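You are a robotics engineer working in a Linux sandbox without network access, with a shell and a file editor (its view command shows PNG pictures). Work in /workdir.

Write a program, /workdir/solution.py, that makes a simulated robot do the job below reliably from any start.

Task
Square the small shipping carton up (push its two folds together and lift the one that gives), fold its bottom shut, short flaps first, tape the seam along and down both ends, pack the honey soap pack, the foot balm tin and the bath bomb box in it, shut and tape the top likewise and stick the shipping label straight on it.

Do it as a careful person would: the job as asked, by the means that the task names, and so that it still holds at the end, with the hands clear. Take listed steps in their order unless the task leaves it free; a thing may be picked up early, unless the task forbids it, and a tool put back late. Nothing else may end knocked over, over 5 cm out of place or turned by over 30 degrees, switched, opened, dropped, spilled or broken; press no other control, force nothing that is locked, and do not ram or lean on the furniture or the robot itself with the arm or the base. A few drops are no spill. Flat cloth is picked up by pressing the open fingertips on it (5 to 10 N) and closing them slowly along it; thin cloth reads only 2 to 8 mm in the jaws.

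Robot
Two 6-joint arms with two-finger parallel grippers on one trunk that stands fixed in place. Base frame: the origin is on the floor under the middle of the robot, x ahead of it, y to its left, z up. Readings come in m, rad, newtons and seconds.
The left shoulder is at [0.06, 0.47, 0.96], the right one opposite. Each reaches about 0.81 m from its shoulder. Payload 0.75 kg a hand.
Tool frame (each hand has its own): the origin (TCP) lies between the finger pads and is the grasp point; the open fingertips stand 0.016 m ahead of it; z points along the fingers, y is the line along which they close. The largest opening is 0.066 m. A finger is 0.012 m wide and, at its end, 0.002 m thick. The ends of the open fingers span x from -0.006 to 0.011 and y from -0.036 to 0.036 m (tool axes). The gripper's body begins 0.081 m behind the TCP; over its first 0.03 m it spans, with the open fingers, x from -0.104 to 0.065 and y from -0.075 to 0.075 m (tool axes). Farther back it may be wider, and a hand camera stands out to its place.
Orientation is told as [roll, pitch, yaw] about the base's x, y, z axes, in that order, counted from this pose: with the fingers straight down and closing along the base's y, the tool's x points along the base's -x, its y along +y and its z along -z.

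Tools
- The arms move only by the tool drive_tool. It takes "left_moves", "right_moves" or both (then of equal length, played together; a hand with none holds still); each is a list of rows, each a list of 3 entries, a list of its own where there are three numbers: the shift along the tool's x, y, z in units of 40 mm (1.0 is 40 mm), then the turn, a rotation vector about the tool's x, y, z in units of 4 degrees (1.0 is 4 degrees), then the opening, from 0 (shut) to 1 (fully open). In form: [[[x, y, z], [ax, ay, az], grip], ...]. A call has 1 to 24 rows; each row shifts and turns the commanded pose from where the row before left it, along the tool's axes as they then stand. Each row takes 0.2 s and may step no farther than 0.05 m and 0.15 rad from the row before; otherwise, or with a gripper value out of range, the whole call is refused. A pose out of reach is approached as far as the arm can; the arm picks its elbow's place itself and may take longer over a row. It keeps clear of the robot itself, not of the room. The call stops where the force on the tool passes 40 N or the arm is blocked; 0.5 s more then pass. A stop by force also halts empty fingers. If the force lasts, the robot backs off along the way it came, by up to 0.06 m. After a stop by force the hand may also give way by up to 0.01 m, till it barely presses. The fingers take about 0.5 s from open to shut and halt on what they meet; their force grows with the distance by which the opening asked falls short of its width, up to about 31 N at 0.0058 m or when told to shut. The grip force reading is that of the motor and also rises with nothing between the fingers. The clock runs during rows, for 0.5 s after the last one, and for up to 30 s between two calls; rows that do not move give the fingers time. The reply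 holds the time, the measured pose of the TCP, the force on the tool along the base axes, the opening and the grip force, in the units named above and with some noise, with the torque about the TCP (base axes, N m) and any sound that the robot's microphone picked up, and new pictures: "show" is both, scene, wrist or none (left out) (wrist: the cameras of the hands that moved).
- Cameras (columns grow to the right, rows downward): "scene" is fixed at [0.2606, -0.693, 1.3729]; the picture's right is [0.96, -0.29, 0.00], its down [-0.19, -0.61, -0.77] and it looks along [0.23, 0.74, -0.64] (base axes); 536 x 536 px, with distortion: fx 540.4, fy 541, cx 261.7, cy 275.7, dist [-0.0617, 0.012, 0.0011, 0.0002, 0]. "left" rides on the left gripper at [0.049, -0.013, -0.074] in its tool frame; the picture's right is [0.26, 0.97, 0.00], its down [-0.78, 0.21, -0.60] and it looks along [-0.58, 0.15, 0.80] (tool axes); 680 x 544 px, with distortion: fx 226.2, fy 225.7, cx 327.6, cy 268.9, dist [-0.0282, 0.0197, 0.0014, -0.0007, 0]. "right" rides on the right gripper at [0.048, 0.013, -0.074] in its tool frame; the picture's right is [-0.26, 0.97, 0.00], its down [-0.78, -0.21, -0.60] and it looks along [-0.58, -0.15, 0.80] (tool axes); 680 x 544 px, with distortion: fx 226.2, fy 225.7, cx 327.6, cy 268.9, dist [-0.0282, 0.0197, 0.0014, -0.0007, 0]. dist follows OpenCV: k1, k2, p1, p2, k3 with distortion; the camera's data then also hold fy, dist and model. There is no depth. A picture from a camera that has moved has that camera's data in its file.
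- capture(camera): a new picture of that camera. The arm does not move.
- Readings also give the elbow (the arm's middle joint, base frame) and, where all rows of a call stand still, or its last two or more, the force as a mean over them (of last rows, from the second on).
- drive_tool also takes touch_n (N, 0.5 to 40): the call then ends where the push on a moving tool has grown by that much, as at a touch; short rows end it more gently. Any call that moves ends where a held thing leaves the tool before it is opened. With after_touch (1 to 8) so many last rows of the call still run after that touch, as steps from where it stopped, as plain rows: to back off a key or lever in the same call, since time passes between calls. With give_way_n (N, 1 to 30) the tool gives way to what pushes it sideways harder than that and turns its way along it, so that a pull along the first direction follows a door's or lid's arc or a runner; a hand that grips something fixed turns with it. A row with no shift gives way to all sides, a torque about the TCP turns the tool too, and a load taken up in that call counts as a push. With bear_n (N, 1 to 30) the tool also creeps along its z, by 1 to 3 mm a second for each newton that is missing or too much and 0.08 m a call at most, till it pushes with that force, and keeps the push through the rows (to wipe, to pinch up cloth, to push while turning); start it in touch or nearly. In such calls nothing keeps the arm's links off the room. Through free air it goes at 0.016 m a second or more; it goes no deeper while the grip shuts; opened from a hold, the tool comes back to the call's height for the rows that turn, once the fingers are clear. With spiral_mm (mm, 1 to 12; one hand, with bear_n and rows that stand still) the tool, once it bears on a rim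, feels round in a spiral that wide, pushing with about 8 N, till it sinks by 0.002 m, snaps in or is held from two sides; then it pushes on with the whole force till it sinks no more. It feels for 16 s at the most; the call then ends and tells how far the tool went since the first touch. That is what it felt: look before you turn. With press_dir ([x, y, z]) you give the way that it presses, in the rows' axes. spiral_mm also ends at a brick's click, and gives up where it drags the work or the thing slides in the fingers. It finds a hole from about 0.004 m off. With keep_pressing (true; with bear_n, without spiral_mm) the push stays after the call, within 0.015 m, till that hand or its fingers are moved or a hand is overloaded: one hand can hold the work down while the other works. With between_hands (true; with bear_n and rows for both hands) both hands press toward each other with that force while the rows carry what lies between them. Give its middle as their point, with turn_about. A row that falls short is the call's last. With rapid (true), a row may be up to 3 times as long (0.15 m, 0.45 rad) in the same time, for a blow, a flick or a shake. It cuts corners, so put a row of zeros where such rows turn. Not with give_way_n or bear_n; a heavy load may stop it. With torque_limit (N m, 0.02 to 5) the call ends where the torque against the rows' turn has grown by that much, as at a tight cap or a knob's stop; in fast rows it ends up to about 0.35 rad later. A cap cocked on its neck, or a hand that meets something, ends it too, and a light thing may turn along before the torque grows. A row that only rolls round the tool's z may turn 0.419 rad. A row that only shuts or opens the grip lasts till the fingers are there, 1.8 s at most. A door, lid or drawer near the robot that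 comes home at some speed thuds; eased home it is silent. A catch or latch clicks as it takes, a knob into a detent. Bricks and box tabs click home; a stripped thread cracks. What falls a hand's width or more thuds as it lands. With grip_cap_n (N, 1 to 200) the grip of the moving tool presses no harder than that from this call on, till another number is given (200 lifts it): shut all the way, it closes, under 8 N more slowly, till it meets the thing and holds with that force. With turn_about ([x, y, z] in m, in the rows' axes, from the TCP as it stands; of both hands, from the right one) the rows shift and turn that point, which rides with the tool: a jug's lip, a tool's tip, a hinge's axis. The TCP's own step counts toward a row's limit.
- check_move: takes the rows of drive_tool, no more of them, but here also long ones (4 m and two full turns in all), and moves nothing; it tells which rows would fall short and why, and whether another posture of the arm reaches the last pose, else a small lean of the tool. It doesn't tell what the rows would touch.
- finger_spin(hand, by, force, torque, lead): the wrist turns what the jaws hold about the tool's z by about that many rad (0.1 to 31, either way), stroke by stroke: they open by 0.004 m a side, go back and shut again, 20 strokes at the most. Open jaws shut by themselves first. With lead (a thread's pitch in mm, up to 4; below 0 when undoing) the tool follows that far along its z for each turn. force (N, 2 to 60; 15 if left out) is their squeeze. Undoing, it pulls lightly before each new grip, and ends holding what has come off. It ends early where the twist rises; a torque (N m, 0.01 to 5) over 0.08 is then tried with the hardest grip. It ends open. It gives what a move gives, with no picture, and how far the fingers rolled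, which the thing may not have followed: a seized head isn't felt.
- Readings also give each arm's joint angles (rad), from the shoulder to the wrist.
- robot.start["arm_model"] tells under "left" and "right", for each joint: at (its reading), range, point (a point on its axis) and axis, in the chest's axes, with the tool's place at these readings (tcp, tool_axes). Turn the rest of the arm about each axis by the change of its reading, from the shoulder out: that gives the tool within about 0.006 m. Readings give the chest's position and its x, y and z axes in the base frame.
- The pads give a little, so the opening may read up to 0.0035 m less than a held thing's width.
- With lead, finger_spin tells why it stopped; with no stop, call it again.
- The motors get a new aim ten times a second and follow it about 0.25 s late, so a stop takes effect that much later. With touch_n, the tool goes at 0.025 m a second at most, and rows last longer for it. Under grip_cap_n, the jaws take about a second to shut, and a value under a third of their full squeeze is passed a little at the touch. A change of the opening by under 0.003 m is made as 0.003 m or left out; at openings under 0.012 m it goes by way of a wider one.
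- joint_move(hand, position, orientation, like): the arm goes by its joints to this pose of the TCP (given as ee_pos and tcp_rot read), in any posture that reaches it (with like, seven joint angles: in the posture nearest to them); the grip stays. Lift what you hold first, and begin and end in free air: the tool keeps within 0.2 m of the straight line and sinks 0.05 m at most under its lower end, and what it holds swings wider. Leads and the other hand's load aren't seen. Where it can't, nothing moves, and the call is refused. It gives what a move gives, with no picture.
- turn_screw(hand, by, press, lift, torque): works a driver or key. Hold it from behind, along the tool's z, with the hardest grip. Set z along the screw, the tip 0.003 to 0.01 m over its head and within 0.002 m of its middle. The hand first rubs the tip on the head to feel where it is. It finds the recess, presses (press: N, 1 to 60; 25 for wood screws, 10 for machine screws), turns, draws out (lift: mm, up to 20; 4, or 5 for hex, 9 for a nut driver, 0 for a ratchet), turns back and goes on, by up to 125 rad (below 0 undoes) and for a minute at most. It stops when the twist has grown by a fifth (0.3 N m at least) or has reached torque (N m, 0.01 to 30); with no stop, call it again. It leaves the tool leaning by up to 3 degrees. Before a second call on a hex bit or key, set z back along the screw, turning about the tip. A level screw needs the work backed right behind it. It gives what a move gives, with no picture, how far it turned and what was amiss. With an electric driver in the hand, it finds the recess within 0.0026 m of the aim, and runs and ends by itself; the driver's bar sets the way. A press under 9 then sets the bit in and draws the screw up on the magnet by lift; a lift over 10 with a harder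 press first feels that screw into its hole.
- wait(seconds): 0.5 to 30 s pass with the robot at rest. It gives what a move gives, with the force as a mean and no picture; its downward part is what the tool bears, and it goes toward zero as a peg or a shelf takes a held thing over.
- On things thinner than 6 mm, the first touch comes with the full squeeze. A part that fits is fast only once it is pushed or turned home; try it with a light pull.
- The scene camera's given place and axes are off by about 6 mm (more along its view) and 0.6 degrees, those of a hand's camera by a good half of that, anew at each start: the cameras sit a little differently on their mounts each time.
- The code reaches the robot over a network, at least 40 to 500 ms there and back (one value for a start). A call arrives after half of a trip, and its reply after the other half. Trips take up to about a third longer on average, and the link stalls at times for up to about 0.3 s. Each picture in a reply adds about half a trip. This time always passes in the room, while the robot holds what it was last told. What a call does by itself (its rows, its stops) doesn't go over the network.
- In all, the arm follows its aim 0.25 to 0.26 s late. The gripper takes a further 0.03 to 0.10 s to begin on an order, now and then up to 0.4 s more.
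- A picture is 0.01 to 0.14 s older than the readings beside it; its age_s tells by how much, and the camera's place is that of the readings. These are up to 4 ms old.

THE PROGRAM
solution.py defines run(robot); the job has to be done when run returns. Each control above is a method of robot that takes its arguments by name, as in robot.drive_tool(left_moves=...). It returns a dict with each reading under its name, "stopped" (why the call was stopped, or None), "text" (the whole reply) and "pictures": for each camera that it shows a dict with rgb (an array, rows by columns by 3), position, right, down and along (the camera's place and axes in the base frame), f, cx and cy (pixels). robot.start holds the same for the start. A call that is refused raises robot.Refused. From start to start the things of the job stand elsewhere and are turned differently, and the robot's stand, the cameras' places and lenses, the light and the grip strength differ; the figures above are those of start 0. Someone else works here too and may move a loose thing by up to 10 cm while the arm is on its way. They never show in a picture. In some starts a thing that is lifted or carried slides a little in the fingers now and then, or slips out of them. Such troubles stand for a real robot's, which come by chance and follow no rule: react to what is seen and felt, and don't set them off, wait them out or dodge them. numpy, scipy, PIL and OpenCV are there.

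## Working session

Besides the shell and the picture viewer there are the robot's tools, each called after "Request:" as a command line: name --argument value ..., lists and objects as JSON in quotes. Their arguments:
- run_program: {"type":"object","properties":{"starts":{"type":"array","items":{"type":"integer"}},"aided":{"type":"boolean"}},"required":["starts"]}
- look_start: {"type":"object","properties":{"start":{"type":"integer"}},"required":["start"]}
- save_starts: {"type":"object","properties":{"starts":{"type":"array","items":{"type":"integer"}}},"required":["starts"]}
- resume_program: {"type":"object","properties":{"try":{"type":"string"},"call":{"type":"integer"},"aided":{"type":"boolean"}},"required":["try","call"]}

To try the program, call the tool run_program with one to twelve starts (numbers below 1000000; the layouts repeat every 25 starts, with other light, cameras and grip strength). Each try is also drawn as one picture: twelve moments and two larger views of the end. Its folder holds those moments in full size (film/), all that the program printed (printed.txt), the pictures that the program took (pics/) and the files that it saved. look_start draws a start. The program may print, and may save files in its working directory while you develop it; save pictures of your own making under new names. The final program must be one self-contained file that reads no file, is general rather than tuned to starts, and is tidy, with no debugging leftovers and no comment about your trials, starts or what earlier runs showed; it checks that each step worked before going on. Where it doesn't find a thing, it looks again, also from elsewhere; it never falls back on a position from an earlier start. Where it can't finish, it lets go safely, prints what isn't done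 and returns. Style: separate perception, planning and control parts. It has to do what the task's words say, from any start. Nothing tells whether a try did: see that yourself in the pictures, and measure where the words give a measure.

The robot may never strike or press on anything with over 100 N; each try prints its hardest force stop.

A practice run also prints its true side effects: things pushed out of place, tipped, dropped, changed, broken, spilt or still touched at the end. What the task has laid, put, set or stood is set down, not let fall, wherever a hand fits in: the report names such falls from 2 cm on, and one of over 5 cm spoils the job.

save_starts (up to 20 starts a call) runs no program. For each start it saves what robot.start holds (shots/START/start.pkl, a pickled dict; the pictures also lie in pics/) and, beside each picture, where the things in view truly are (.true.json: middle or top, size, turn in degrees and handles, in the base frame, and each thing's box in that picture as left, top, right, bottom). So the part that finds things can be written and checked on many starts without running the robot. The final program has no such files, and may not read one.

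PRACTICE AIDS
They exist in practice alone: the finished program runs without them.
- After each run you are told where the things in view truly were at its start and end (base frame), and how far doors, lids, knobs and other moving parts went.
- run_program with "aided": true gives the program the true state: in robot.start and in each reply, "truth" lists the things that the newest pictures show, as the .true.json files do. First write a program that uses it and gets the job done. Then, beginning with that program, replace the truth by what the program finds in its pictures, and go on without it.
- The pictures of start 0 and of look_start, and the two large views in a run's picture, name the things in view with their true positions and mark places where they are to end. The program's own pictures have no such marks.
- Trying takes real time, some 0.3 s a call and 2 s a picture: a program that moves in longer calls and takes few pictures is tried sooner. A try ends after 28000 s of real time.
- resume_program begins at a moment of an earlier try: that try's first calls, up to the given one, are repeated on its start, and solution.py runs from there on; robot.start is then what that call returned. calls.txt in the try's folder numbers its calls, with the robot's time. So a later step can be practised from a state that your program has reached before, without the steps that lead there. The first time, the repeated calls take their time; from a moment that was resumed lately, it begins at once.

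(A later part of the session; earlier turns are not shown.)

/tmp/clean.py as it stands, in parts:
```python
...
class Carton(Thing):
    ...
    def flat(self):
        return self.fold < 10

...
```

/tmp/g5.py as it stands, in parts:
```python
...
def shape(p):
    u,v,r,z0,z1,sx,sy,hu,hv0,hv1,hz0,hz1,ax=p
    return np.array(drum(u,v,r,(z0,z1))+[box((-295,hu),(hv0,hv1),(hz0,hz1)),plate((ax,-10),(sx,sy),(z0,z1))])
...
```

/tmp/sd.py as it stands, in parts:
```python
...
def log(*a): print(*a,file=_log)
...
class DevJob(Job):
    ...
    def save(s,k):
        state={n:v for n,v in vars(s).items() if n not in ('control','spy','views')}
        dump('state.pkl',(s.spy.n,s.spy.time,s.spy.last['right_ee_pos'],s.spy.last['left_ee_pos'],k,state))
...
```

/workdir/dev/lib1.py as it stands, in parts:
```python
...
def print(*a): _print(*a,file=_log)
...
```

```bash
cd /workdir; sed -n 135,298p src/f_work.py; sed -n '/^class World/,$p' src/c_see.py; PYTHONPATH=dev python3 - <<'EOF'
from PIL import Image
import glob
fs=['runs/091_start63/pics/'+n for n in ('005_scene.png','010_left.png','014_left.png','018_left.png')]+sorted(glob.glob('runs/091_start63/pics/0[3-6]*_right.png'))[:2]
W=Image.new('RGB',(1350,760))
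for i,f in enumerate(fs):
    im=Image.open(f).convert('RGB'); im.thumbnail((450,380)); W.paste(im,(450*(i%3),380*(i//3)))
W.save('/tmp/a.png')
EOF
```

```text
        """Bring the hands to where a stroke and its partner begin."""
        if stroke.way is None:
            raise Failed("the work is out of reach")
        if stroke.partner is not None and stroke.partner.hand not in self.busy:
            self.begin(stroke.partner)
            if stroke.partner.partner is not None:
                return
        hand, arm, start = stroke.hand, self.arm[stroke.hand], stroke.way[0]
        if np.abs(arm.aim - stroke.postures[0]).max() > 0.15 or not arm.known:
            with self.trying(stroke):
                self.travel(hand, stroke.postures[0])
        self.control.follow(**{hand: start.but(width=arm.pose.width if hand in self.held else None)})
        if settle:
            self.control.settle(hand)

    def make_way(self, stroke):
        """Get an idle arm out of the space that a stroke needs."""
        if stroke.room <= 0:
            raise Failed("the work is out of reach")
        self.rest(*(hand for hand in HANDS if hand not in stroke.hands | self.busy
                    and clearance(self.arm_space(hand), stroke.swept) < 0.025))

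    def ready(self, name, planning):
        """Bring the hands to the start of a stroke on a thing, and correct the stroke by a look from there."""
        vouched = None
        for _ in range(4):
            thing = self.world.things[name]
            stroke = planning(thing)
            self.make_way(stroke)
            self.begin(stroke)
            seen = confirm(thing, self.look(*CAMERAS)) or vouched
            if seen is None:
                found = self.find(*thing.lies())
                vouched = found if np.linalg.norm(found.middle - thing.middle) < 0.008 else None
            elif (stroke := planning(self.note(seen))).room > 0:
                self.begin(stroke)
                return stroke
        raise Failed(f"the {name} does not stay in reach")

    def follow(self, stroke, part, **options):
        """Take a hand along a part of its stroke, and its partner along the same part."""
        self.control.follow(**{one.hand: one.way[part] for one in (stroke, stroke.partner) if one}, **options)

    def grasp(self, stroke, width):
        """Go down onto a thing of this width, and shut the jaws on it."""
        with self.trying(stroke):
            self.control.follow(step=0.01, **{stroke.hand: stroke.way[1]})
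            if np.linalg.norm(self.arm[stroke.hand].lag) > 0.012:
                raise Failed("a hand has met something on its way")
        self.control.grip(**{stroke.hand: 0.0})
        self.check_grip(stroke.hand, width)

    def take(self, name, planning):
        """Grip one of the goods; the stroke that goes on from there."""
        stroke = self.ready(name, planning)
        hand, (_, grip, lifted) = stroke.hand, stroke.way[:3]
        self.grasp(stroke, lifted.width - 0.004)
        self.held[hand], self.way_back[hand] = stroke.places[0].carried(grip, ORIGIN), stroke
        self.arm[hand].load = GOODS_WEIGHT, np.zeros(3)
        return stroke

    def check_grip(self, hand, width):
        if abs(self.arm[hand].width - width) > 0.007:
            raise Failed(f"the {hand} hand does not hold what it should")

    def let_go(self, hand, width):
        self.control.grip(**{hand: width})
        self.held.pop(hand, None)
        self.arm[hand].load = None

    def put_back(self, hand):
        """Lower what a hand holds onto the place that it was taken from."""
        arm, stroke = self.arm[hand], self.way_back[hand]
        above, grip, high = stroke.way[:3]
        self.travel(hand, stroke.postures[2])
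        self.control.settle(hand)
        self.control.follow(**{hand: grip.toward(high, 0.5).but(width=0.0)})
        arm.load = min(arm.load, GUN_HALF_LIFTED, key=lambda load: load[0])
        self.control.follow(step=0.008, **{hand: grip.but(0.004 * Z, 0.0)})
        arm.load = None
        self.let_go(hand, grip.width)
        self.control.follow(**{hand: above.but(0.04 * Z)})

    def move_good(self, name, planning):
        stroke = self.take(name, planning)
        hand, way = stroke.hand, stroke.way
        self.control.follow(**{hand: [pose.but(width=0.0) for pose in way[2:-2]]})
        self.check_grip(hand, way[-1].width - 0.004)
        self.control.settle(hand)
        self.control.follow(step=0.01, **{hand: way[-2].but(width=0.0)})
        self.let_go(hand, way[-1].width + 0.003)
        self.control.follow(**{hand: way[-1].but(width=way[-1].width + 0.003)})
        return self.note(stroke.places[-1])

    def parking(self, good):
        return self.plan.parking(good, self.packing_station, self.unparked)

    def parked(self, good):
        """Whether one of the goods lies beside the carton's stations, where it can be packed from."""
        station = self.packing_station
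        return (good.p[1] > station.middle[1] + 0.18
                and self.plan.packing_in(good, station, self.plan.arrangement(station), self.unparked).room > ENOUGH / 2)

    def park(self, name):
        """Put one of the goods aside on the table."""
        for _ in range(3):
            if self.parked(self.find(*self.move_good(name, self.parking).resting().lies())):
                return

    def clear_table(self):
        """Put the goods aside, the leftmost first, unless they lie as well where they are."""
        for good in sorted((thing for name, thing in self.world.things.items() if name in GOODS_NAMES), key=lambda one: -one.p[1]):
            stroke = self.parking(good)
            if stroke.room > 0 and not (self.parked(good) and np.linalg.norm(good.p[:2] - ASIDE) <
                                        np.linalg.norm(stroke.places[-1].p[:2] - ASIDE) + 0.04):
                self.park(good.name)
            self.unparked.discard(good.name)

    def pinch(self, *strokes):
        """Close the hands on the flaps that they stand over."""
        self.control.follow(step=0.01, **{stroke.hand: stroke.way[1] for stroke in strokes})
        self.control.grip(**{stroke.hand: 0.0 for stroke in strokes})

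    def lug(self, stroke):
        """Move the carton, or its flaps, by one pinch or by two."""
        strokes = [one for one in (stroke, stroke.partner) if one]
        self.pinch(*strokes)
        self.control.follow(step=0.012, angle=0.06, hold=2,
                            **{one.hand: [pose.but(width=0.0) for pose in one.way[2:-1]] for one in strokes})
        self.control.grip(**{one.hand: PINCH_OPENING for one in strokes})
        self.follow(stroke, -1)

    def drag(self, stroke):
        hand, way = stroke.hand, stroke.way
        self.control.follow(step=0.01, **{hand: way[1]})
        found = self.control.press(**{hand: -7 * Z})[hand]
        pull = 3 * (way[-2].p - way[1].p) / max(0.02, np.linalg.norm(way[-2].p - way[1].p))
        self.control.follow(step=0.01, **{hand: [pose.but(found, push=pull - 7 * Z) for pose in way[2:-1]]})
        self.control.follow(**{hand: self.arm[hand].now.but(0.05 * Z, 0.0)})

    def clamp(self, stroke):
        """Move the shut carton between the two hands."""
        self.follow(stroke, slice(1, 3), step=0.008, hold=2)
        self.follow(stroke, slice(3, -2), step=0.012, angle=0.07, hold=1)
        self.follow(stroke, slice(-2, None), step=0.01)

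    def bring(self, work, azimuths, goal=None):
        """Move the carton until a piece of work can be done where it is, by way of a goal if one is given."""
        for attempt in range(9):
            room = self.plan.room_for(self.carton, work)
            arrived = goal is not None and apart(spot_of(self.carton), spot_of(goal)) < 0.012
            if room > (0.0 if arrived or attempt > 4 else ENOUGH):
                return
            if goal is None or arrived:
                goal, most = self.plan.station(self.carton, work, azimuths)
                if most <= max(room + 0.002, 0.0):
                    break
            if self.plan.moving(self.carton, goal).room <= 0:
                break
            stroke = self.ready("carton", lambda carton: self.plan.moving(carton, carton.placed(goal.middle, goal.azimuth)))
            with self.changing(stroke.places[-1]):
                (self.drag if self.carton.flat else self.clamp if self.carton.shut else self.lug)(stroke)
        if self.plan.room_for(self.carton, work) <= 0:
            raise Failed("the carton cannot be brought into reach")
class World:
    """What is known of the cameras and arms, the table, and the things on it."""

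    def __init__(self):
        self.rig, self.hues = Rig(), {}
        self.edges = self.leaflet = None
        self.things = {}

    def view(self, arms, camera, picture, q):
        view = View(camera, picture, q, self.hues.get(camera))
        self.hues[camera] = view.table_hue
        view.known = {thing.name: thing.blocks() for thing in self.things.values() if thing} | {"arms": arms}
        return self.rig.place(view)

    def survey(self, views):
        """Correct the rig by the things in sight and find them all; the names of those that are not found."""
        kinds = [Carton().lying(np.zeros(3), -90), SOAP.resting(), BOMB.resting(), LABEL.resting(LABEL_LEVEL)]
        marks = [search(kind, [view for view in views if view.camera == "scene"]) or search(kind, views) for kind in kinds]
        marks = [mark for mark in marks if mark]
        marks = refine(marks, [spread_of(mark) for mark in marks], views, (30, 24, 18, 12, 8, 5, 3, 3), self.rig)
        self.things = {mark.name: mark for mark in marks if agreement(mark, views) > SURE}
        for kind in kinds + [TIN.resting(), GUN.resting()]:
            self.things[kind.name] = self.things.get(kind.name) or search(kind, views)
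        missing = [name for name, thing in self.things.items() if thing is None]
        if not missing:
            self.edges, self.leaflet = map_table(views, self.carton)
            self.things["carton"] = self.carton.lying(self.carton.middle, wrap(self.carton.azimuth + 90, 180) - 90)
            self.take_label(self.things[LABEL.name])
        return missing

    def take_label(self, label):
        self.things[LABEL.name] = label = label.at(label.p, about_z(wrap(azimuth_of(label.R[:, 0]), 180) * DEG))
        self.things[FEEDER.name] = FEEDER.at(label.p, label.R)

    @property
    def carton(self):
        return self.things["carton"]

    def margin(self, points):
        """How far points lie within the table's edges, at the least."""
        return -(points.reshape(-1, 3)[:, :2] @ self.edges[:, :2].T + self.edges[:, 2]).max()
```

View /tmp/a.png

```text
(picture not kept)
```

```bash
cd /workdir; sed -n 1,235p src/d_plan.py
```

```text
from d_ways import *

# ======================================================================
# Planning: postures, ways through free air and choice among ways of working
# ======================================================================

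AMPLE = 0.012
ENOUGH = 0.005
LAST_RESORT = 0.001
PARKING_LIFT, PACKING_LIFT = 0.1, 0.185
TILTS = (0, 20, -20, -38, 34, 50)
ASIDE, BETWEEN = np.array([0.5, 0.42]), np.array([0.38, 0.05])
DABS = ((0.03, 0), (0.0, 0), (-0.025, 0), (-0.048, 0), (0.048, 0))
ARRANGEMENTS = list(itertools.product((1, -1), repeat=2))
REST = np.array([5.0, -25.0, 110.0, 0.0, 85.0, -60.0]) * DEG
SURVEY = np.array([[45, 15, 85, 5, 60, 10], [70, -10, 100, -20, 70, 115], [65, 10, 110, -40, 80, -25],
                   [75, -20, 145, 85, -35, 90], [45, 15, 100, 160, -40, -5], [15, 0, 110, -155, -50, -20],
                   [35, 25, 70, -160, -90, 15], [-10, -5, 120, 0, 65, -90]]) * DEG


def leeway(qs):
    """How far a series of postures keeps from joint limits, jumps, a straight wrist and the own forearm, in m."""
    limits = 0.1 * np.minimum(qs - JOINT_MIN, JOINT_MAX - qs).min()
    smooth = 0.03 * (1.5 - np.abs(np.diff(qs, axis=0)).max(initial=0))
    straight = 0.1 * (np.abs(qs[:, 4]).min() - 0.06)
    cramped = 0.1 * (2.2 - np.abs(qs[:, 4]) - 0.45 * np.maximum(0, np.sign(qs[:, 4]) * -np.cos(qs[:, 5]))).min()
    return min(limits, smooth, straight, cramped)


def sweep(linkage, first, last, width, held):
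    """The blocks of an arm, and of what it holds, on the way from one posture to another."""
    found = []
    for q in np.linspace(first, last, 2 + int(np.abs(last - first).max() / (5 * DEG))):
        pose = linkage.forward(q)
        found += [arm_blocks(linkage, q, width), pose.p + held @ pose.R.T]
    return np.concatenate(found)


def halts(linkage, first, last):
    """Postures that cut a swing into pieces over which the hand keeps near a straight line."""
    places = np.array([linkage.forward(q).p for q in np.linspace(first, last, 9)])
    stray = np.linalg.norm(places - np.linspace(places[0], places[-1], 9), axis=1).max()
    if stray < 0.14 and places[:, 2].min() > places[[0, -1], 2].min() - 0.03:
        return [last]
    middle = (first + last) / 2
    return halts(linkage, first, middle) + halts(linkage, middle, last)


def ways_out(linkage, q):
    """Postures above and behind a posture, by way of which it may be left or reached."""
    pose = linkage.forward(q)
    poses = [pose.but(0.06 * Z), pose.but(0.14 * Z), pose.back(0.06), pose.back(0.06).but(0.1 * Z)]
    found = [other for other in (linkage.nearest(p, q) for p in poses) if other is not None and np.abs(other - q).max() < 1.5]
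    return [q] + found + [q - np.array([0, 0.35, 0, 0, 0, 0]), np.concatenate([[q[0] / 2, -0.3, 1.45], q[3:]])]


def route(linkage, start, goal, width, obstacles, held=NOTHING):
    """Postures by which the arm swings clear of the obstacles from one posture to another."""
    outs, ins = ways_out(linkage, start), ways_out(linkage, goal)
    paths = [[start, a, b, goal] for a in outs for b in ins]
    paths += [[start, a, middle, b, goal] for a in outs for b in ins for middle in (outs[-1], ins[-1])]
    paths.sort(key=lambda path: sum(0.3 + np.abs((b - a) * (2, 2, 2, 1, 1, 0.5)).max()
                                    for a, b in zip(path, path[1:]) if a is not b))
    known = {}

    def room(a, b):
        if (id(a), id(b)) not in known:
            known[id(a), id(b)] = clearance(sweep(linkage, a, b, width, held), obstacles)
        return known[id(a), id(b)]

    tightest = min(room(start, start), room(goal, goal))
    for wanted in (0.025, 0.012, 0.004):
        for path in paths:
            if all(room(a, b) >= min(wanted, room(a, a) - 0.002, room(b, b) - 0.002) and room(b, b) >= min(wanted, tightest)
                   for a, b in zip(path, path[1:])):
                return [q for a, b in zip(path, path[1:]) if a is not b for q in halts(linkage, a, b)]
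    raise Failed("no free way for the arm")


def spot_of(carton):
    return np.append(carton.middle[:2], carton.azimuth)


def apart(spot, other):
    return np.linalg.norm((spot - other) * (1, 1, 0.002))


class Stroke:
    """A way that a hand can follow: its postures, the blocks of the arm at each, and the least room it leaves.

    The partner is the other hand's stroke, and the places are those of the thing that is moved.
    """

    def __init__(self, room, hand=None, way=None, postures=None, blocks=None, partner=None, places=()):
        self.room, self.hand, self.way = room, hand, way
        self.postures, self.blocks, self.partner, self.places = postures, blocks, partner, places

    @property
    def hands(self):
        return {self.hand} | (set() if self.partner is None else self.partner.hands)

    @property
    def swept(self):
        return np.concatenate([self.blocks.reshape(-1, 8, 3), NOTHING if self.partner is None else self.partner.swept]
                              + [place.blocks() for place in self.places])


def best(strokes, wanted=AMPLE):
    """The first stroke with the room that is wanted, or else the one with the most."""
    top = Stroke(-1.0)
    for stroke in strokes:
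        top = max(top, stroke, key=lambda one: one.room)
        if top.room >= wanted:
            break
    return top


class Planner:
    """Chooses among ways, and chooses where the carton is to stand for them."""

    def __init__(self, world):
        self.world = world
        self.linkage = {hand: world.rig.linkage(hand) for hand in HANDS}
        self.fixed = np.concatenate([TRUNK, world.leaflet.blocks()])
        self.gun = gun_in_hand()
        self.floor, self.shunned, self.refused = -1.0, [], []

    def obstacles(self, moved):
        """The fixed things, and the loose ones but for the carton and those that are named as moved."""
        return np.concatenate([self.fixed] + [thing.bulk() for name, thing in self.world.things.items()
                                              if name not in ("carton", LABEL.name, *moved)])

    def granted(self, hand, postures):
        """The room to the trunk as the robot reckons it from its uncorrected readings; it refuses to go where there is none."""
        wariness = 0.006 * sum(np.abs(postures - q).max(1).min() < 0.4 for one, q in self.refused if one == hand)
        return clearance(np.concatenate([body_blocks(Linkage(hand), q) for q in postures]), TRUNK) - wariness

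    def strokes(self, hand, ways, near=NOTHING, partner=None, together=False, held=NOTHING, others=NOTHING, places=(), moved=()):
        """Strokes along the ways. The fingers may touch what is near; the partner moves along or has ended its way."""
        linkage, near, around = self.linkage[hand], np.concatenate([near, TABLE_TOP]), self.obstacles(moved)
        others = np.concatenate([around, others])
        for way in ways:
            slack = min([AMPLE if partner is None else partner.room] + [linkage.slack(pose) for pose in way])
            if slack <= max(self.floor, 0.0):
                yield Stroke(slack - AMPLE)
                continue
            for qs in np.unwrap([linkage.postures(pose) for pose in way], axis=0).swapaxes(0, 1):
                room = min([slack, leeway(qs)] + [LAST_RESORT for q in self.shunned if np.abs(qs[0] - q).max() < 0.1])
                if room <= max(self.floor, 0.0):
                    yield Stroke(room - AMPLE)
                    continue
                bodies = np.array([body_blocks(linkage, q) for q in qs])
                blocks = np.concatenate([bodies, [np.concatenate([finger_blocks(p), p.p + held @ p.R.T]) for p in way]], 1)
                room = min(room, clearance(blocks.reshape(-1, 8, 3), others, AMPLE),
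                           clearance(bodies.reshape(-1, 8, 3), near, AMPLE) + 0.008)
                if room > self.floor and clearance(bodies.reshape(-1, 8, 3), TRUNK) < 0.04:
                    room = min(room, self.granted(hand, qs))
                if places and room > self.floor:
                    allowance = max(0.002, 0.008 - clearance(places[0].blocks(), around, AMPLE))
                    room = min(room, clearance(np.concatenate([place.blocks() for place in places]), around, AMPLE) + allowance)
                if partner is not None and room > self.floor:
                    pairs = zip(blocks, partner.blocks) if together else [(blocks.reshape(-1, 8, 3), partner.blocks[-1])]
                    room = min([room] + [clearance(a, b, 0.025) - 0.005 for a, b in pairs])
                yield Stroke(room, hand, way, qs, blocks, partner, places)

    def pair(self, first, second):
        """The best stroke of those that second gives for each of the first strokes as its partner."""
        return best(stroke for one in first
                    for stroke in (second(one) if one.room > max(self.floor, 0.0) else [one]))

    def both(self, left_ways, right_ways, places):
        """The right hand's stroke, with the left hand's as its partner that moves along."""
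        right_ways = list(right_ways)
        return self.pair(self.strokes("left", left_ways, places=places),
                         lambda left: self.strokes("right", right_ways, NOTHING, left, True, places=places))

    def watch(self, hand, point, distance, obstacles):
        return best(self.strokes(hand, watch_ways(hand, point, distance), others=obstacles + 0.03 * Z))

    def putting(self, hand, grip, lift, obstacles=NOTHING, moved=GOODS_NAMES):
        return best(self.strokes(hand, [[grip.but(lift * Z), grip]], others=obstacles, moved=moved))

    def transfer(self, good, goals, lift, obstacles, moved):
        """The stroke that takes one of the goods to the first goal, given with its grip, that a hand can bring it to."""
        picks = {}

        def strokes():
            for (goal, grip), hand in ((pair, hand) for pair in itertools.islice(goals, 700) for hand in HANDS):
                if self.putting(hand, grip, lift, obstacles, moved).room <= 0:
                    continue
                for k, twin in sorted(enumerate(twins(good)), key=lambda one: -one[1].R[:, 0] @ goal.R[:, 0]):
                    pick = grip.carried(goal, twin)
                    key = hand, k, round(pick.R[2, 0], 2)
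                    if key not in picks:
                        picks[key] = self.putting(hand, pick.but(width=OPEN), lift, obstacles, moved).room
                    if picks[key] > 0:
                        places = carry(twin, goal, lift)
                        yield from self.strokes(hand, [transfer_way(pick, places)], others=obstacles, places=places, moved=moved)

        return best(strokes(), ENOUGH)

    def arranging(self, carton, arrangement):
        """The room that the left hand has to bring the goods into the carton in an arrangement."""
        return min(max(self.putting("left", grip, PACKING_LIFT).room for _, grip in slots(carton, good, arrangement))
                   for good in GOODS)

    def arrangement(self, carton):
        return max(ARRANGEMENTS, key=lambda one: self.arranging(carton, one))

    def packing(self, carton):
        yield Stroke(self.arranging(carton, self.arrangement(carton)))

    def packing_in(self, good, carton, arrangement, moved=()):
        return self.transfer(good, slots(carton, good, arrangement), PACKING_LIFT, carton.blocks(), [good.name, *moved])

    def free_places(self, good, near):
        """Places for one of the goods on the free table, the nearest to a point first."""
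        spots = map(np.array, itertools.product(np.arange(0.22, 0.63, 0.025), np.arange(-0.15, 0.55, 0.025)))
        taken = np.concatenate([self.obstacles([good.name]), self.world.carton.blocks()])
        for spot, yaw in itertools.product(sorted(spots, key=lambda one: np.linalg.norm(one - near)), (0, 45, 90, 135)):
            if yaw < max(good.symmetry, 1):
                goal = good.centred(spot, about_z((azimuth_of(SHOULDER["left"][:2] - spot) + yaw) * DEG)).resting(TABLE + 0.002)
                if self.world.margin(goal.blocks()) > 0.02 and clearance(goal.blocks(), taken) > 0.03:
                    yield goal

    def putting_down(self, good, goals):
        grips = ((twin, grip_on(twin, tilt)) for goal in goals for tilt in TILTS for twin in twins(goal))
        return self.transfer(good, grips, PARKING_LIFT, self.world.carton.blocks(), [good.name])

    def parking(self, good, carton, moved):
        """The stroke that takes one of the goods to where it is out of the way and can be packed from later.

        If no hand reaches both places, the stroke takes it to where the left hand can go on with it.
        """
        arrangement = self.arrangement(carton)
```

```bash
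cd /workdir; export OMP_NUM_THREADS=1; cat > /tmp/h.py <<'EOF'
import numpy as np,cv2,glob
from PIL import Image
np.set_printoptions(precision=2,suppress=True,linewidth=200)
def hues(f):
    logs=np.log(cv2.GaussianBlur(np.asarray(Image.open(f).convert('RGB'),np.float32),(0,0),0.8)+4)
    return logs[...,:2]-logs[...,1:],logs.mean(2)
for d in sorted(glob.glob('runs/09[01]_start*')):
    o=d[5:]
    for cam in ('scene','left','right'):
        fs=sorted(glob.glob(d+f'/pics/00[1-9]_{cam}.png'))
        hue,light=hues(fs[0]); green=(hue[...,0]<-0.01)&(hue[...,1]>hue[...,0]+0.16)&(light>np.log(55))
        o+=f'  {cam} {green.sum()} {np.median(hue[green],0)} {np.exp(np.median(light[green])):.0f}'
    print(o)
for n in ('005_scene','006_left','007_right','010_left','014_left','018_left'):
    hue,light=hues(f'runs/091_start63/pics/{n}.png'); ok=light>np.log(55)
    H,a,b=np.histogram2d(hue[ok][:,0],hue[ok][:,1],bins=np.arange(-.6,.8,.04))
    print(n,[(round(a[i//H.shape[1]]+.02,2),round(b[i%H.shape[1]]+.02,2),int(H.flat[i])) for i in np.argsort(-H.ravel())[:7]])
EOF
python3 /tmp/h.py | sed 's/np.float64//g'; sed -n '235,345p' src/d_plan.py
```

```text
090_start25  scene 109638 [-0.07  0.19] 111  left 40838 [-0.12  0.14] 144  right 90789 [-0.12  0.17] 119
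090_start26  scene 108853 [-0.09  0.19] 140  left 36268 [-0.1   0.18] 126  right 79248 [-0.09  0.17] 170
090_start27  scene 111378 [-0.11  0.15] 116  left 42958 [-0.12  0.13] 133  right 86850 [-0.15  0.13] 103
090_start29  scene 95917 [-0.08  0.2 ] 120  left 31341 [-0.09  0.2 ] 124  right 79607 [-0.08  0.22] 113
090_start32  scene 116662 [-0.14  0.16] 110  left 38306 [-0.16  0.13] 120  right 80633 [-0.18  0.14] 129
090_start33  scene 119258 [-0.07  0.21] 128  left 36504 [-0.1   0.18] 138  right 75139 [-0.07  0.23] 128
090_start34  scene 108051 [-0.05  0.21] 128  left 37278 [-0.1  0.2] 146  right 84198 [-0.07  0.21] 132
090_start37  scene 108793 [-0.09  0.21] 128  left 39595 [-0.04  0.23] 126  right 82771 [-0.05  0.24] 129
090_start43  scene 121815 [-0.1  0.2] 150  left 34878 [-0.12  0.17] 159  right 83275 [-0.1   0.18] 157
090_start45  scene 117785 [-0.15  0.14] 125  left 39140 [-0.14  0.13] 145  right 89395 [-0.14  0.13] 151
090_start46  scene 111073 [-0.13  0.17] 113  left 38970 [-0.12  0.18] 140  right 80134 [-0.1   0.19] 128
090_start48  scene 96399 [-0.1   0.19] 133  left 36927 [-0.06  0.21] 122  right 63576 [-0.08  0.19] 116
091_start51  scene 114565 [-0.09  0.18] 114  left 35173 [-0.08  0.21] 129  right 85841 [-0.21  0.13] 112
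091_start53  scene 127672 [-0.1  0.2] 109  left 45544 [-0.12  0.18] 124  right 86931 [-0.08  0.2 ] 111
091_start55  scene 111554 [-0.09  0.21] 109  left 35162 [-0.12  0.2 ] 129  right 58435 [-0.1   0.21] 116
091_start56  scene 50954 [-0.14  0.17] 115  left 44137 [-0.25  0.11] 111  right 75560 [-0.06  0.21] 108
091_start58  scene 112101 [-0.11  0.19] 123  left 34782 [-0.09  0.22] 123  right 77600 [-0.09  0.2 ] 113
091_start60  scene 105825 [-0.12  0.14] 141  left 39823 [-0.08  0.15] 138  right 80437 [-0.16  0.11] 140
091_start61  scene 88772 [-0.07  0.21] 125  left 58982 [-0.08  0.18] 136  right 92056 [-0.07  0.23] 111
091_start63  scene 36572 [-0.08  0.18] 145  left 39821 [-0.08  0.16] 165  right 86005 [-0.14  0.16] 123
091_start64  scene 107730 [-0.09  0.21] 109  left 38222 [-0.07  0.22] 101  right 84973 [-0.11  0.19] 129
091_start66  scene 110335 [-0.05  0.23] 129  left 41442 [-0.04  0.24] 138  right 85117 [-0.07  0.24] 119
091_start67  scene 123607 [-0.1   0.17] 124  left 57906 [-0.12  0.15] 126  right 101477 [-0.12  0.15] 133
091_start71  scene 104789 [-0.14  0.17] 134  left 38389 [-0.1   0.17] 156  right 82060 [-0.14  0.17] 139
005_scene [((0.06), (0.1), 38622), ((0.06), (0.02), 24319), ((0.06), (0.06), 22236), ((-0.06), (0.18), 19550), ((0.22), (0.38), 17389), ((0.02), (0.06), 10474), ((0.14), (0.18), 10472)]
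006_left [((0.06), (0.1), 75474), ((-0.1), (-0.1), 46142), ((0.06), (0.06), 34461), ((-0.06), (0.14), 15426), ((-0.1), (0.18), 12092), ((0.1), (0.14), 10670), ((-0.06), (0.18), 8516)]
007_right [((-0.14), (0.14), 48751), ((-0.02), (0.02), 35824), ((-0.14), (0.18), 30641), ((-0.02), (0.06), 24517), ((-0.02), (0.1), 23065), ((0.02), (0.1), 15643), ((0.02), (0.06), 14802)]
010_left [((0.06), (0.1), 74663), ((-0.1), (0.18), 53222), ((-0.06), (0.18), 24792), ((-0.06), (0.14), 21488), ((0.22), (0.38), 19694), ((0.14), (0.18), 8036), ((0.02), (0.06), 7819)]
014_left [((0.06), (0.1), 71011), ((0.06), (0.02), 38536), ((0.06), (0.06), 27928), ((-0.1), (0.18), 21468), ((-0.06), (0.18), 12076), ((0.14), (0.18), 11446), ((0.1), (0.14), 10162)]
018_left [((0.06), (0.1), 57380), ((-0.1), (0.18), 43466), ((-0.06), (0.18), 25490), ((0.1), (0.1), 24090), ((-0.06), (0.14), 17266), ((0.14), (0.14), 15061), ((0.1), (0.14), 9283)]
        arrangement = self.arrangement(carton)
        aside = (goal for goal in self.free_places(good, ASIDE) if self.packing_in(goal, carton, arrangement, moved).room > ENOUGH)
        between = (goal for goal in self.free_places(good, BETWEEN) if np.linalg.norm(goal.p - good.p) > 0.05
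                   and self.putting("left", grip_on(goal, 20).but(width=OPEN), PARKING_LIFT, moved=[good.name]).room > ENOUGH)
        return best((self.putting_down(good, goals) for goals in (itertools.islice(aside, 12), between)), 0.8 * ENOUGH)

    def drag(self, carton, goal):
        """The stroke that turns the flat carton toward a goal by one of its corners, or else shifts it there."""
        yaw = np.clip(goal.azimuth - carton.azimuth, -30, 30)
        corners = [np.array([x, 0, z]) for x in (0.165, -0.165) for z in (0.105, -0.105, 0.0)] if abs(yaw) > 2.5 else []
        turns = sorted(((trailing_places(carton, pin, share * yaw), pin) for pin in corners for share in (1, 0.5)),
                       key=lambda one: apart(spot_of(one[0][-1]) * (1, 1, 3), spot_of(goal) * (1, 1, 3)))
        shifts = [(carry(carton, carton.centred(carton.middle + share * (goal.middle - carton.middle)), 0.0), along * X)
                  for share in (1, 0.5) for along in (0.0, 0.05, -0.05)]
        return best((stroke for places, pin in turns + shifts for hand in HANDS[::-1]
                     if min(self.world.margin(np.array([place.middle + place.R @ pin, place.middle])) for place in places) > 0.015
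                     for stroke in self.strokes(hand, drag_ways(places, pin), places=places)), ENOUGH)

    def opening(self, carton):
        """The right hand's stroke that first opens the flat carton, with the left hand's stop as its partner."""
        return self.pair(self.strokes("left", [stop_way(carton)]),
                         lambda stop: self.strokes("right", [opening_way(carton)], partner=stop))

    def bending(self, carton):
        """The right hand's stroke that opens the carton wide, with the left hand's stop as its partner."""
        stop = best(self.strokes("left", [stop_way(carton) + stop_leaving_way(carton)]))
        stroke = best(self.strokes("right", [sum(bending_ways(carton), [])]))
        stroke.partner, stroke.room = stop, min(stroke.room, stop.room)
        return stroke

    def lugging(self, carton, *goals, lift=0.0, flip=np.zeros(3)):
        """The stroke of a hand that takes the carton by a flap to the first of the goals that it can."""
        blocks, pinches = carton.blocks(), []
        for hand, side in (("left", NEAR), ("right", FAR), ("left", LEFT), ("right", RIGHT)):
            for way in pinch_ways(carton, side, (0.0, 0.025, -0.025, 0.034, -0.034), (0, 20, -20, 35, -35, 48, -48)):
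                if (carton.flap(side) < 20 and best(self.strokes(hand, [way])).room > max(self.floor, 0.0)
                        and clearance(way[1].p + HAND_BODY @ way[1].R.T, blocks, 0.01) > 0.003):
                    pinches.append((hand, way))
        return best((stroke for goal in goals if pinches for places in [carry(carton, goal, lift, flip)] for hand, way in pinches
                     for stroke in self.strokes(hand, [lugging_way(way, places)], places=places)), 0.008)

    def caging(self, carton, goal):
        """Both hands slide the shut carton to a goal."""
        places = carry(carton, goal, 0.0)
        return self.both(*(corner_ways(places, hand, (45, 30, 60), 0.005, 7) for hand in HANDS), places)

    def moving(self, carton, goal):
        """The stroke that brings the carton to a goal, or else the first of two that do."""
        mover = self.drag if carton.flat else self.caging if carton.shut else self.lugging
        direct = mover(carton, goal)
        if direct.room > ENOUGH / 2:
            return direct
        ends = spot_of(carton), spot_of(goal)
        shifts = itertools.product(np.arange(-0.12, 0.07, 0.03), np.arange(-0.12, 0.13, 0.04), range(-60, 61, 20))
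        vias = (carton.placed(spot, spot[2]) for spot in sorted((np.mean(ends, 0) + shift for shift in shifts),
                                                                key=lambda one: sum(apart(one, end) ** 2 for end in ends)))
        for via in itertools.islice((via for via in vias if self.footing(via) > 0), 60):
            first = mover(carton, via)
            if first.room > ENOUGH / 2 and mover(via, goal).room > ENOUGH / 2:
                return first
        return direct

    def shaping(self, shapes, left, right):
        """Both hands pinch opposite flaps and take the carton through these shapes."""
        return self.both(shaping_ways(shapes, left), shaping_ways(shapes, right), shapes)

    def truing(self, carton):
        return self.shaping([carton, carton.bent(0, 90 + 2 * np.sign(90 - carton.fold)).centred(carton.middle)], NEAR, FAR)

    def splaying(self, carton):
        start = carton.flap([LEFT, RIGHT])
        return self.shaping([carton.folded([LEFT, RIGHT], start + f * (-75 - start)) for f in steps(0, 1, 0.2)], LEFT, RIGHT)

    def turning(self, carton):
        """Both hands squeeze the carton and turn it over."""
        return best(self.both(*(corner_ways(places, hand, (20,), TURNING_AXIS, 12) for hand in HANDS), places)
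                    for places in (turning_places(carton, sense) for sense in (1, -1)))

    def standing_up(self, carton, station):
        """The stroke that stands the lying carton up, at its station or near it. As it may sag in the pinch,
        places come first to which it gets well clear of the feeder."""
        nearby = (station.placed(carton.middle + (x, y, 0), carton.azimuth + yaw)
                  for yaw, x, y in itertools.product((30, 60, 0, -30), (0, 0.035, -0.05), (0.05, 0, -0.05, 0.12)))
        flip, feeder = -np.pi / 2 * X, self.world.things[FEEDER.name].blocks()
        goals = sorted((goal for goal in (station, *nearby) if self.footing(goal) > 0),
                       key=lambda goal: -min(clearance(place.blocks(), feeder) for place in carry(carton, goal, 0.025, flip)[2:]))
        return best((self.lugging(carton, *goals, lift=lift, flip=flip) for lift in (0.025, 0.06)), ENOUGH / 2)

    def squaring(self, carton, station):
        yield self.opening(carton)
        yield self.bending(carton.bent(0, 20))
        slid = carton.at(carton.p - 0.03 * carton.R[:, 0])
        shapes = [place.bent(0, fold).blocks() for place in (carton, slid) for fold in (20, 60, 100, 135)]
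        yield Stroke(clearance(np.concatenate(shapes), self.obstacles(())) - 0.004)
        for slide in (0.025, 0.005):
            yield self.standing_up(carton.at(carton.p - slide * carton.R[:, 0]).bent(0, SPRUNG_BACK), station)

    def hooking(self, carton, side):
        return best(self.strokes("left" if side == NEAR else "right", [hook_way(carton, side)]))

    def short_flap(self, carton, side):
        """One hand pinches another flap, then the other hand hooks the short flap."""
        hook = self.hooking(carton, side)
        if hook.room <= max(self.floor, 0.0):
            return hook
        pinches = pinch_ways(carton, FAR, (0.04, 0.025)) if side == NEAR else pinch_ways(carton, LEFT, (0.06, 0.03, 0.0))
        return self.pair(self.strokes(OTHER[hook.hand], pinches, carton.blocks()),
                         lambda pinch: self.strokes(hook.hand, [hook.way], partner=pinch))

    def long_flaps(self, carton):
        """One hand folds its flap and stays on it while the other folds its own. A pinch braces a first flap that is fresh."""
```

```bash
cd /workdir; export OMP_NUM_THREADS=1; cat dev/st.py; cat /tmp/why.py | head -40; grep -n "def squaring" -A32 src/d_plan.py; grep -n "def opening" -A16 src/d_plan.py | head -60; grep -v "^    " runs/091_start60/log.txt | cut -c1-200 | head -12; grep -v "^    " runs/091_start61/log.txt | grep -B8 -A8 "met something" | cut -c1-220
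```

```text
"""load checkpoints of a run"""
import sys; sys.path.insert(0,'/workdir/dev')
from tr import *
from g_job import *
def states(run):
    out=[]
    with open(sorted(glob.glob(f'/workdir/runs/{run}*'),key=len)[0]+'/state.pkl','rb') as f:
        while True:
            try: out.append(pickle.load(f))
            except EOFError: return out
def state(run,call=None):
    S=states(run); return (S[-1] if call is None else [s for s in S if s[0]==call][-1])[-1]
import sys,time; sys.path.insert(0,'/workdir/dev')
from st import *
mm=lambda v:(np.array(v)*1e3).round().astype(int)
def why(P,hand,way,places=(),held=NOTHING,moved=(),near=NOTHING):
    L=P.linkage[hand]; sls=[L.slack(p) for p in way]; sl=min(sls)
    if sl<=0: return 'slack %d@%d'%(sl*1e3,np.argmin(sls))
    out=[]
    for qs in np.unwrap([L.postures(p) for p in way],axis=0).swapaxes(0,1):
        lw=leeway(qs)
        if lw<-0.006: continue
        bodies=np.array([body_blocks(L,q) for q in qs]); around=P.obstacles(moved)
        bl=np.concatenate([bodies,[np.concatenate([finger_blocks(p),p.p+held@p.R.T]) for p in way]],1)
        ob=np.array([[clearance(b,o[None]) for o in around] for b in bl]); i,j=np.unravel_index(ob.argmin(),ob.shape)
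        t='sl%d@%d lw%d ob%d@%d/%d gr%d'%(sl*1e3,np.argmin(sls),lw*1e3,ob.min()*1e3,i,j,P.granted(hand,qs)*1e3)
        if len(near): t+=' near%d'%(clearance(bodies.reshape(-1,8,3),near)*1e3+8)
        if places:
            pl=np.array([[clearance(p.blocks(),o[None]) for o in around] for p in places]); i,j=np.unravel_index(pl.argmin(),pl.shape); t+=' pl%d@%d/%d'%(pl.min()*1e3,i,j)
        out.append(t)
    return ' ; '.join(out) or 'leeway'
323:    def squaring(self, carton, station):
324-        yield self.opening(carton)
325-        yield self.bending(carton.bent(0, 20))
326-        slid = carton.at(carton.p - 0.03 * carton.R[:, 0])
327-        shapes = [place.bent(0, fold).blocks() for place in (carton, slid) for fold in (20, 60, 100, 135)]
328-        yield Stroke(clearance(np.concatenate(shapes), self.obstacles(())) - 0.004)
329-        for slide in (0.025, 0.005):
330-            yield self.standing_up(carton.at(carton.p - slide * carton.R[:, 0]).bent(0, SPRUNG_BACK), station)
331-
332-    def hooking(self, carton, side):
333-        return best(self.strokes("left" if side == NEAR else "right", [hook_way(carton, side)]))
334-
335-    def short_flap(self, carton, side):
336-        """One hand pinches another flap, then the other hand hooks the short flap."""
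337-        hook = self.hooking(carton, side)
338-        if hook.room <= max(self.floor, 0.0):
339-            return hook
340-        pinches = pinch_ways(carton, FAR, (0.04, 0.025)) if side == NEAR else pinch_ways(carton, LEFT, (0.06, 0.03, 0.0))
341-        return self.pair(self.strokes(OTHER[hook.hand], pinches, carton.blocks()),
342-                         lambda pinch: self.strokes(hook.hand, [hook.way], partner=pinch))
343-
344-    def long_flaps(self, carton):
345-        """One hand folds its flap and stays on it while the other folds its own. A pinch braces a first flap that is fresh."""
346-        near = carton.folded([RIGHT, LEFT], 90).blocks()
347-        first, second = sorted((("right", RIGHT), ("left", LEFT)), key=lambda one: carton.flap(one[1]) < BENT)
348-
349-        def at(place):
350-            def forks(hand, side, partner=None):
351-                return self.strokes(hand, fork_ways(carton, side, place), near, partner)
352-
353-            pinches = self.strokes("left", pinch_ways(carton, LEFT, (-place,)), near)
354-            leading = best(forks(*first)) if carton.flap(first[1]) > BENT else self.pair(pinches, lambda one: forks(*first, one))
355-            return self.pair([leading], lambda one: forks(*second, one))
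253:    def opening(self, carton):
254-        """The right hand's stroke that first opens the flat carton, with the left hand's stop as its partner."""
255-        return self.pair(self.strokes("left", [stop_way(carton)]),
256-                         lambda stop: self.strokes("right", [opening_way(carton)], partner=stop))
257-
258-    def bending(self, carton):
259-        """The right hand's stroke that opens the carton wide, with the left hand's stop as its partner."""
260-        stop = best(self.strokes("left", [stop_way(carton) + stop_leaving_way(carton)]))
261-        stroke = best(self.strokes("right", [sum(bending_ways(carton), [])]))
262-        stroke.partner, stroke.room = stop, min(stroke.room, stop.room)
263-        return stroke
264-
265-    def lugging(self, carton, *goals, lift=0.0, flip=np.zeros(3)):
266-        """The stroke of a hand that takes the carton by a flap to the first of the goals that it can."""
267-        blocks, pinches = carton.blocks(), []
268-        for hand, side in (("left", NEAR), ("right", FAR), ("left", LEFT), ("right", RIGHT)):
269-            for way in pinch_ways(carton, side, (0.0, 0.025, -0.025, 0.034, -0.034), (0, 20, -20, 35, -35, 48, -48)):
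(True, False, {'OPENBLAS_NUM_THREADS': '1', 'OMP_NUM_THREADS': '1'})
== 0 find the things #0 t0 cpu1
   carton [363 -285 746] az-77.2 [1 0 0 1 0] err[-2 -3 -0]~1 true fold 2.0 [0 0 ? ?] [0 0 ? 0] yaw -77.0 tilt 0
   honey soa [279 96 754] 71 err[-2 -1 0] yaw 72.0 tilt 0
   bath bomb [384 112 761] -39 err[-2 -1 0] yaw 51.0 tilt 0
   label [493 51 815] -3 err[-2 -2 -0] yaw -93.0 tilt 0
   foot balm [547 -171 755] -5 err[-2 -2 -1] yaw 134.0 tilt 0
   tape gun [421 -634 769] 6 err[1 -2 0] yaw 7.0 tilt 0
   feeder [493 51 815] -3
   edge 0.18 leaflet [689 -288 740] offsets [-1.1  0.1 -0.3  3.8 -0.4  2.3 -0.3  0.1  0.3  1.1  1.8 -2.1] seal [360 -45] -45 pack [320 -5] -60
== 1 make room #65 t86 cpu17
  confirm #71 t104 bath bomb [384 112 761] -40 err[-2 -1 0] yaw 51.0 tilt 0 agree 0.69 0s
  confirm #974 t1459 carton [367 16 790] az-45.8 [89 -38 -36 -1 1] err[0 -4 -2]~2 true fold 90.6 [-37 -36 -1 1] [? 90 90 90] yaw -45.0 tilt 90 agree 0.92 0s
  ready for fold_short_flaps #978 left room 12 
  confirm #984 t1470 carton [367 16 790] az-45.7 [89 -38 -36 -1 1] err[0 -4 -2]~2 true fold 90.5 [-37 -36 -1 1] [? 90 90 90] yaw -45.0 tilt 90 agree 0.96 0s
  locate #1012 t1514 carton [365 17 789] az-46.0 [89 -38 -36 -1 90] err[-0 -4 -3]~2 true fold 90.6 [-37 -36 -2 96] [90 90 90 90] yaw -45.0 tilt 90 agree 0.92 1s
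  short_flap_angle 92.00
  confirm #1025 t1529 carton [363 16 789] az-45.7 [89 -38 -36 -1 92] err[-2 -5 -3]~1 true fold 90.6 [-37 -36 -2 96] [? 90 90 ?] yaw -45.0 tilt 90 agree 0.88 0s
  ready for fold_short_flaps #1029 right room 12 
  confirm #1035 t1539 carton [364 17 789] az-45.6 [89 -38 -36 -1 92] err[-1 -4 -3]~1 true fold 90.6 [-37 -37 -2 96] [? 90 90 90] yaw -45.0 tilt 90 agree 0.88 0s
!! FAILED a hand has met something on its way steer:1990 < crease:2443 < hook:2453 < fold_short_flaps:2436 #1053
  locate #1067 t1587 carton [373 14 789] az-43.0 [89 -37 -35 90 92] err[-0 -5 -3]~2 true fold 90.5 [-36 -34 77 96] [90 90 90 90] yaw -42.0 tilt 90 agree 0.93 1s
== 11 fold the long flaps of the top #1067 t1587 cpu141
  confirm #1076 t1604 carton [373 14 789] az-43.2 [89 -37 -34 90 92] err[-0 -5 -3]~2 true fold 90.5 [-36 -34 77 96] [? 90 ? 90] yaw -42.0 tilt 90 agree 0.93 0s
  ready for bring #1079 left room 12 to [375 -115 789] -44
  locate #1094 t1629 carton [378 -109 789] az-44.1 [90 -37 -33 90 92] err[-2 -5 -3]~2 true fold 90.5 [-36 -34 77 96] [90 90 ? 90] yaw -43.0 tilt 90 agree 0.90 1s
  confirm #1107 t1646 carton [377 -109 789] az-44.7 [90 -36 -33 90 92] err[-2 -4 -3]~3 true fold 90.5 [-36 -34 77 96] [90 90 90 ?] yaw -43.0 tilt 90 agree 0.93 0s
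  ready for fold_long_flaps #1111 left room 10 
  locate #1172 t1736 carton [381 -107 789] az-43.1 [88 52 53 90 92] err[-2 -5 -3]~1 true fold 92.4 [53 53 89 96] [90 90 90 ?] yaw -42.0 tilt 90 agree 0.94 2s
```

```bash
cd /workdir; export OMP_NUM_THREADS=1; cat runs/091_start63/pics/010_left.json | cut -c1-700; echo; cat runs/091_start63/pics/005_scene.json | cut -c1-500; echo; cat dev/lk.py; ls dev; ls runs/091_start63/pics | grep png | head -24 | tr '\n' ' '; grep -n "def picture" -A12 src/e_ctl.py; sed -n '/def long_flaps/,$p' src/d_plan.py | sed -n '14,120p' | grep -n "def footing" -A70
```

```text
{"position": [0.3419, 0.1401, 1.0514], "right": [0.3377, 0.9147, -0.2218], "down": [0.6289, -0.0441, 0.7762], "along": [0.7003, -0.4016, -0.5902], "f": 226.2, "cx": 327.6, "cy": 268.9, "fy": 225.7, "dist": [-0.0282, 0.0197, 0.0014, -0.0007, 0], "model": "radial", "age_s": 0.048}

{"position": [0.1921, -0.8077, 1.3712], "right": [0.9555, -0.2949, 0.0], "down": [-0.1825, -0.5913, -0.7856], "along": [0.2317, 0.7506, -0.6188], "f": 571.0, "cx": 261.7, "cy": 275.7, "fy": 571.7, "dist": [-0.0617, 0.012, 0.0011, 0.0002, 0], "model": "radial", "age_s": 0.022}

"""looks of a run: load(run) -> list of dict(name,call,args,views(),truth,result)"""
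import sys; sys.path.insert(0,'/workdir/dev')
from st import *
from PIL import Image
import os,re
def load(run):
    d=sorted(glob.glob(f'/workdir/runs/{run}*'),key=len)[0]+'/'; out=[]
    with open(d+'looks.pkl','rb') as f:
        while True:
            try: name,n,args,vs,errors,T,r=pickle.load(f)
            except EOFError: break
            out.append(dict(name=name,call=n,args=args,vs=vs,errors=errors,truth=T,result=r,dir=d))
    order=sorted({v[2] for o in out for v in o['vs']})
    files=sorted(glob.glob(d+'pics/*.png'),key=lambda p:int(os.path.basename(p).split('_')[0]))
    caps=[int(l.split()[0]) for l in open(d+'calls.txt') if l.split()[-1]=='capture']
    files=files[-len(caps):] if len(files)>=len(caps) else files
    m=dict(zip(caps[-len(files):],files))
    for o in out: o['files']=[m.get(v[2]) for v in o['vs']]
    return out
def views(o):
    rig=Rig(); rig.errors=o['errors']; V=[]
    for (cam,q,call,hue,*known),f in zip(o['vs'],o['files']):
        assert cam in f,(cam,f)
        j=json.load(open(f[:-4]+'.json')); j=j.get('camera',j) if isinstance(j.get('camera'),dict) else j
        j['rgb']=np.array(Image.open(f).convert('RGB')); v=rig.place(View(cam,j,q,hue)); v.rgb=j['rgb']; v.known=known[0] if known else {}; V.append(v)
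    return V
def at(L,call): return [o for o in L if o['call']==call][-1]
__pycache__
build.py
build_dev.py
devjob.py
dry.py
ed.py
face.py
layouts.py
lg.sh
lib0.py
lib1.py
lib2.py
lib3.py
lk.py
mock.py
mont.py
pic.py
show.sh
st.py
sv.py
top.py
tr.py
v3.py
v4.py
vis0.py
why.py
worlds.pkl
worlds.py
x1.py
x2.py
000_left.png 000_right.png 000_scene.png 005_scene.png 006_left.png 007_right.png 010_left.png 014_left.png 018_left.png 024_left.png 028_left.png 033_left.png 036_left.png 042_left.png 047_right.png 051_right.png 054_right.png 061_right.png 064_right.png 070_right.png 073_right.png 080_right.png 092_scene.png 093_left.png 228:    def picture(self, camera):
229-        """A new picture, and the joint readings of the arm that carries its camera."""
230-        picture = self.robot.capture(camera=camera)["pictures"][camera]
231-        return picture, self.arm[camera].q.copy() if camera in HANDS else None
70:    def footing(self, carton):
71-        """The room that a standing carton has to the table's edges and to the fixed things. Once it is stiff, a corner may overhang."""
72-        blocks, stiff = carton.blocks(), carton.shut or carton.angles[5] > BENT or min(carton.flap([FAR, NEAR])) > LEVEL
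73-        margin = self.world.margin(blocks[:4])
74-        return min(max((margin + 0.055) / 2, (margin + 0.075) / 8) if stiff else (margin + 0.02) / 2,
75-                   clearance(blocks, self.obstacles(()), AMPLE))
76-
77-    def room_for(self, carton, work, floor=-1.0):
78-        """The least room in a piece of work; the count stops as soon as it is down to the floor."""
79-        self.floor, room = floor, self.footing(carton)
80-        strokes = work(carton)
81-        while room > floor and (stroke := next(strokes, None)):
82-            room = min(room, stroke.room)
83-        self.floor = -1.0
84-        return room
85-
86-    def station(self, carton, work, azimuths):
87-        """The carton turned and shifted to a place nearby where the work has room, and that room."""
88-        def room_at(spot, floor):
89-            return self.room_for(carton.placed(spot, spot[2]), work, floor)
90-
91-        top = here = spot_of(carton)
92-        room = self.room_for(carton, work)
93-        spots = list(map(np.array, itertools.product(np.arange(0.28, 0.58, 0.03), np.arange(-0.32, 0.2, 0.03), azimuths)))
94-        for size in (None, 0.015, 0.015, 0.008, 0.008):
95-            if size:
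96-                spots = [top + np.array(step) * (size, size, 400 * size) for step in itertools.product((-1, 0, 1), repeat=3)]
97-            for spot in sorted(spots, key=lambda one: apart(one, here)):
98-                if room < 0.008 and (found := room_at(spot, floor := max(room, -0.03) + 0.0005)) > floor:
99-                    top, room = spot, found
100-        floor = min(room, 0.008) - 0.002
101-        for step in np.diag([0.01, 0.01, 3.0]):
102-            up, down = (len(list(itertools.takewhile(lambda k: room_at(top + k * way, floor) > floor, (1, 2, 3))))
103-                        for way in (step, -step))
104-            top = top + step * (up - down) / 2
105-        return carton.placed(top, top[2]), room
```

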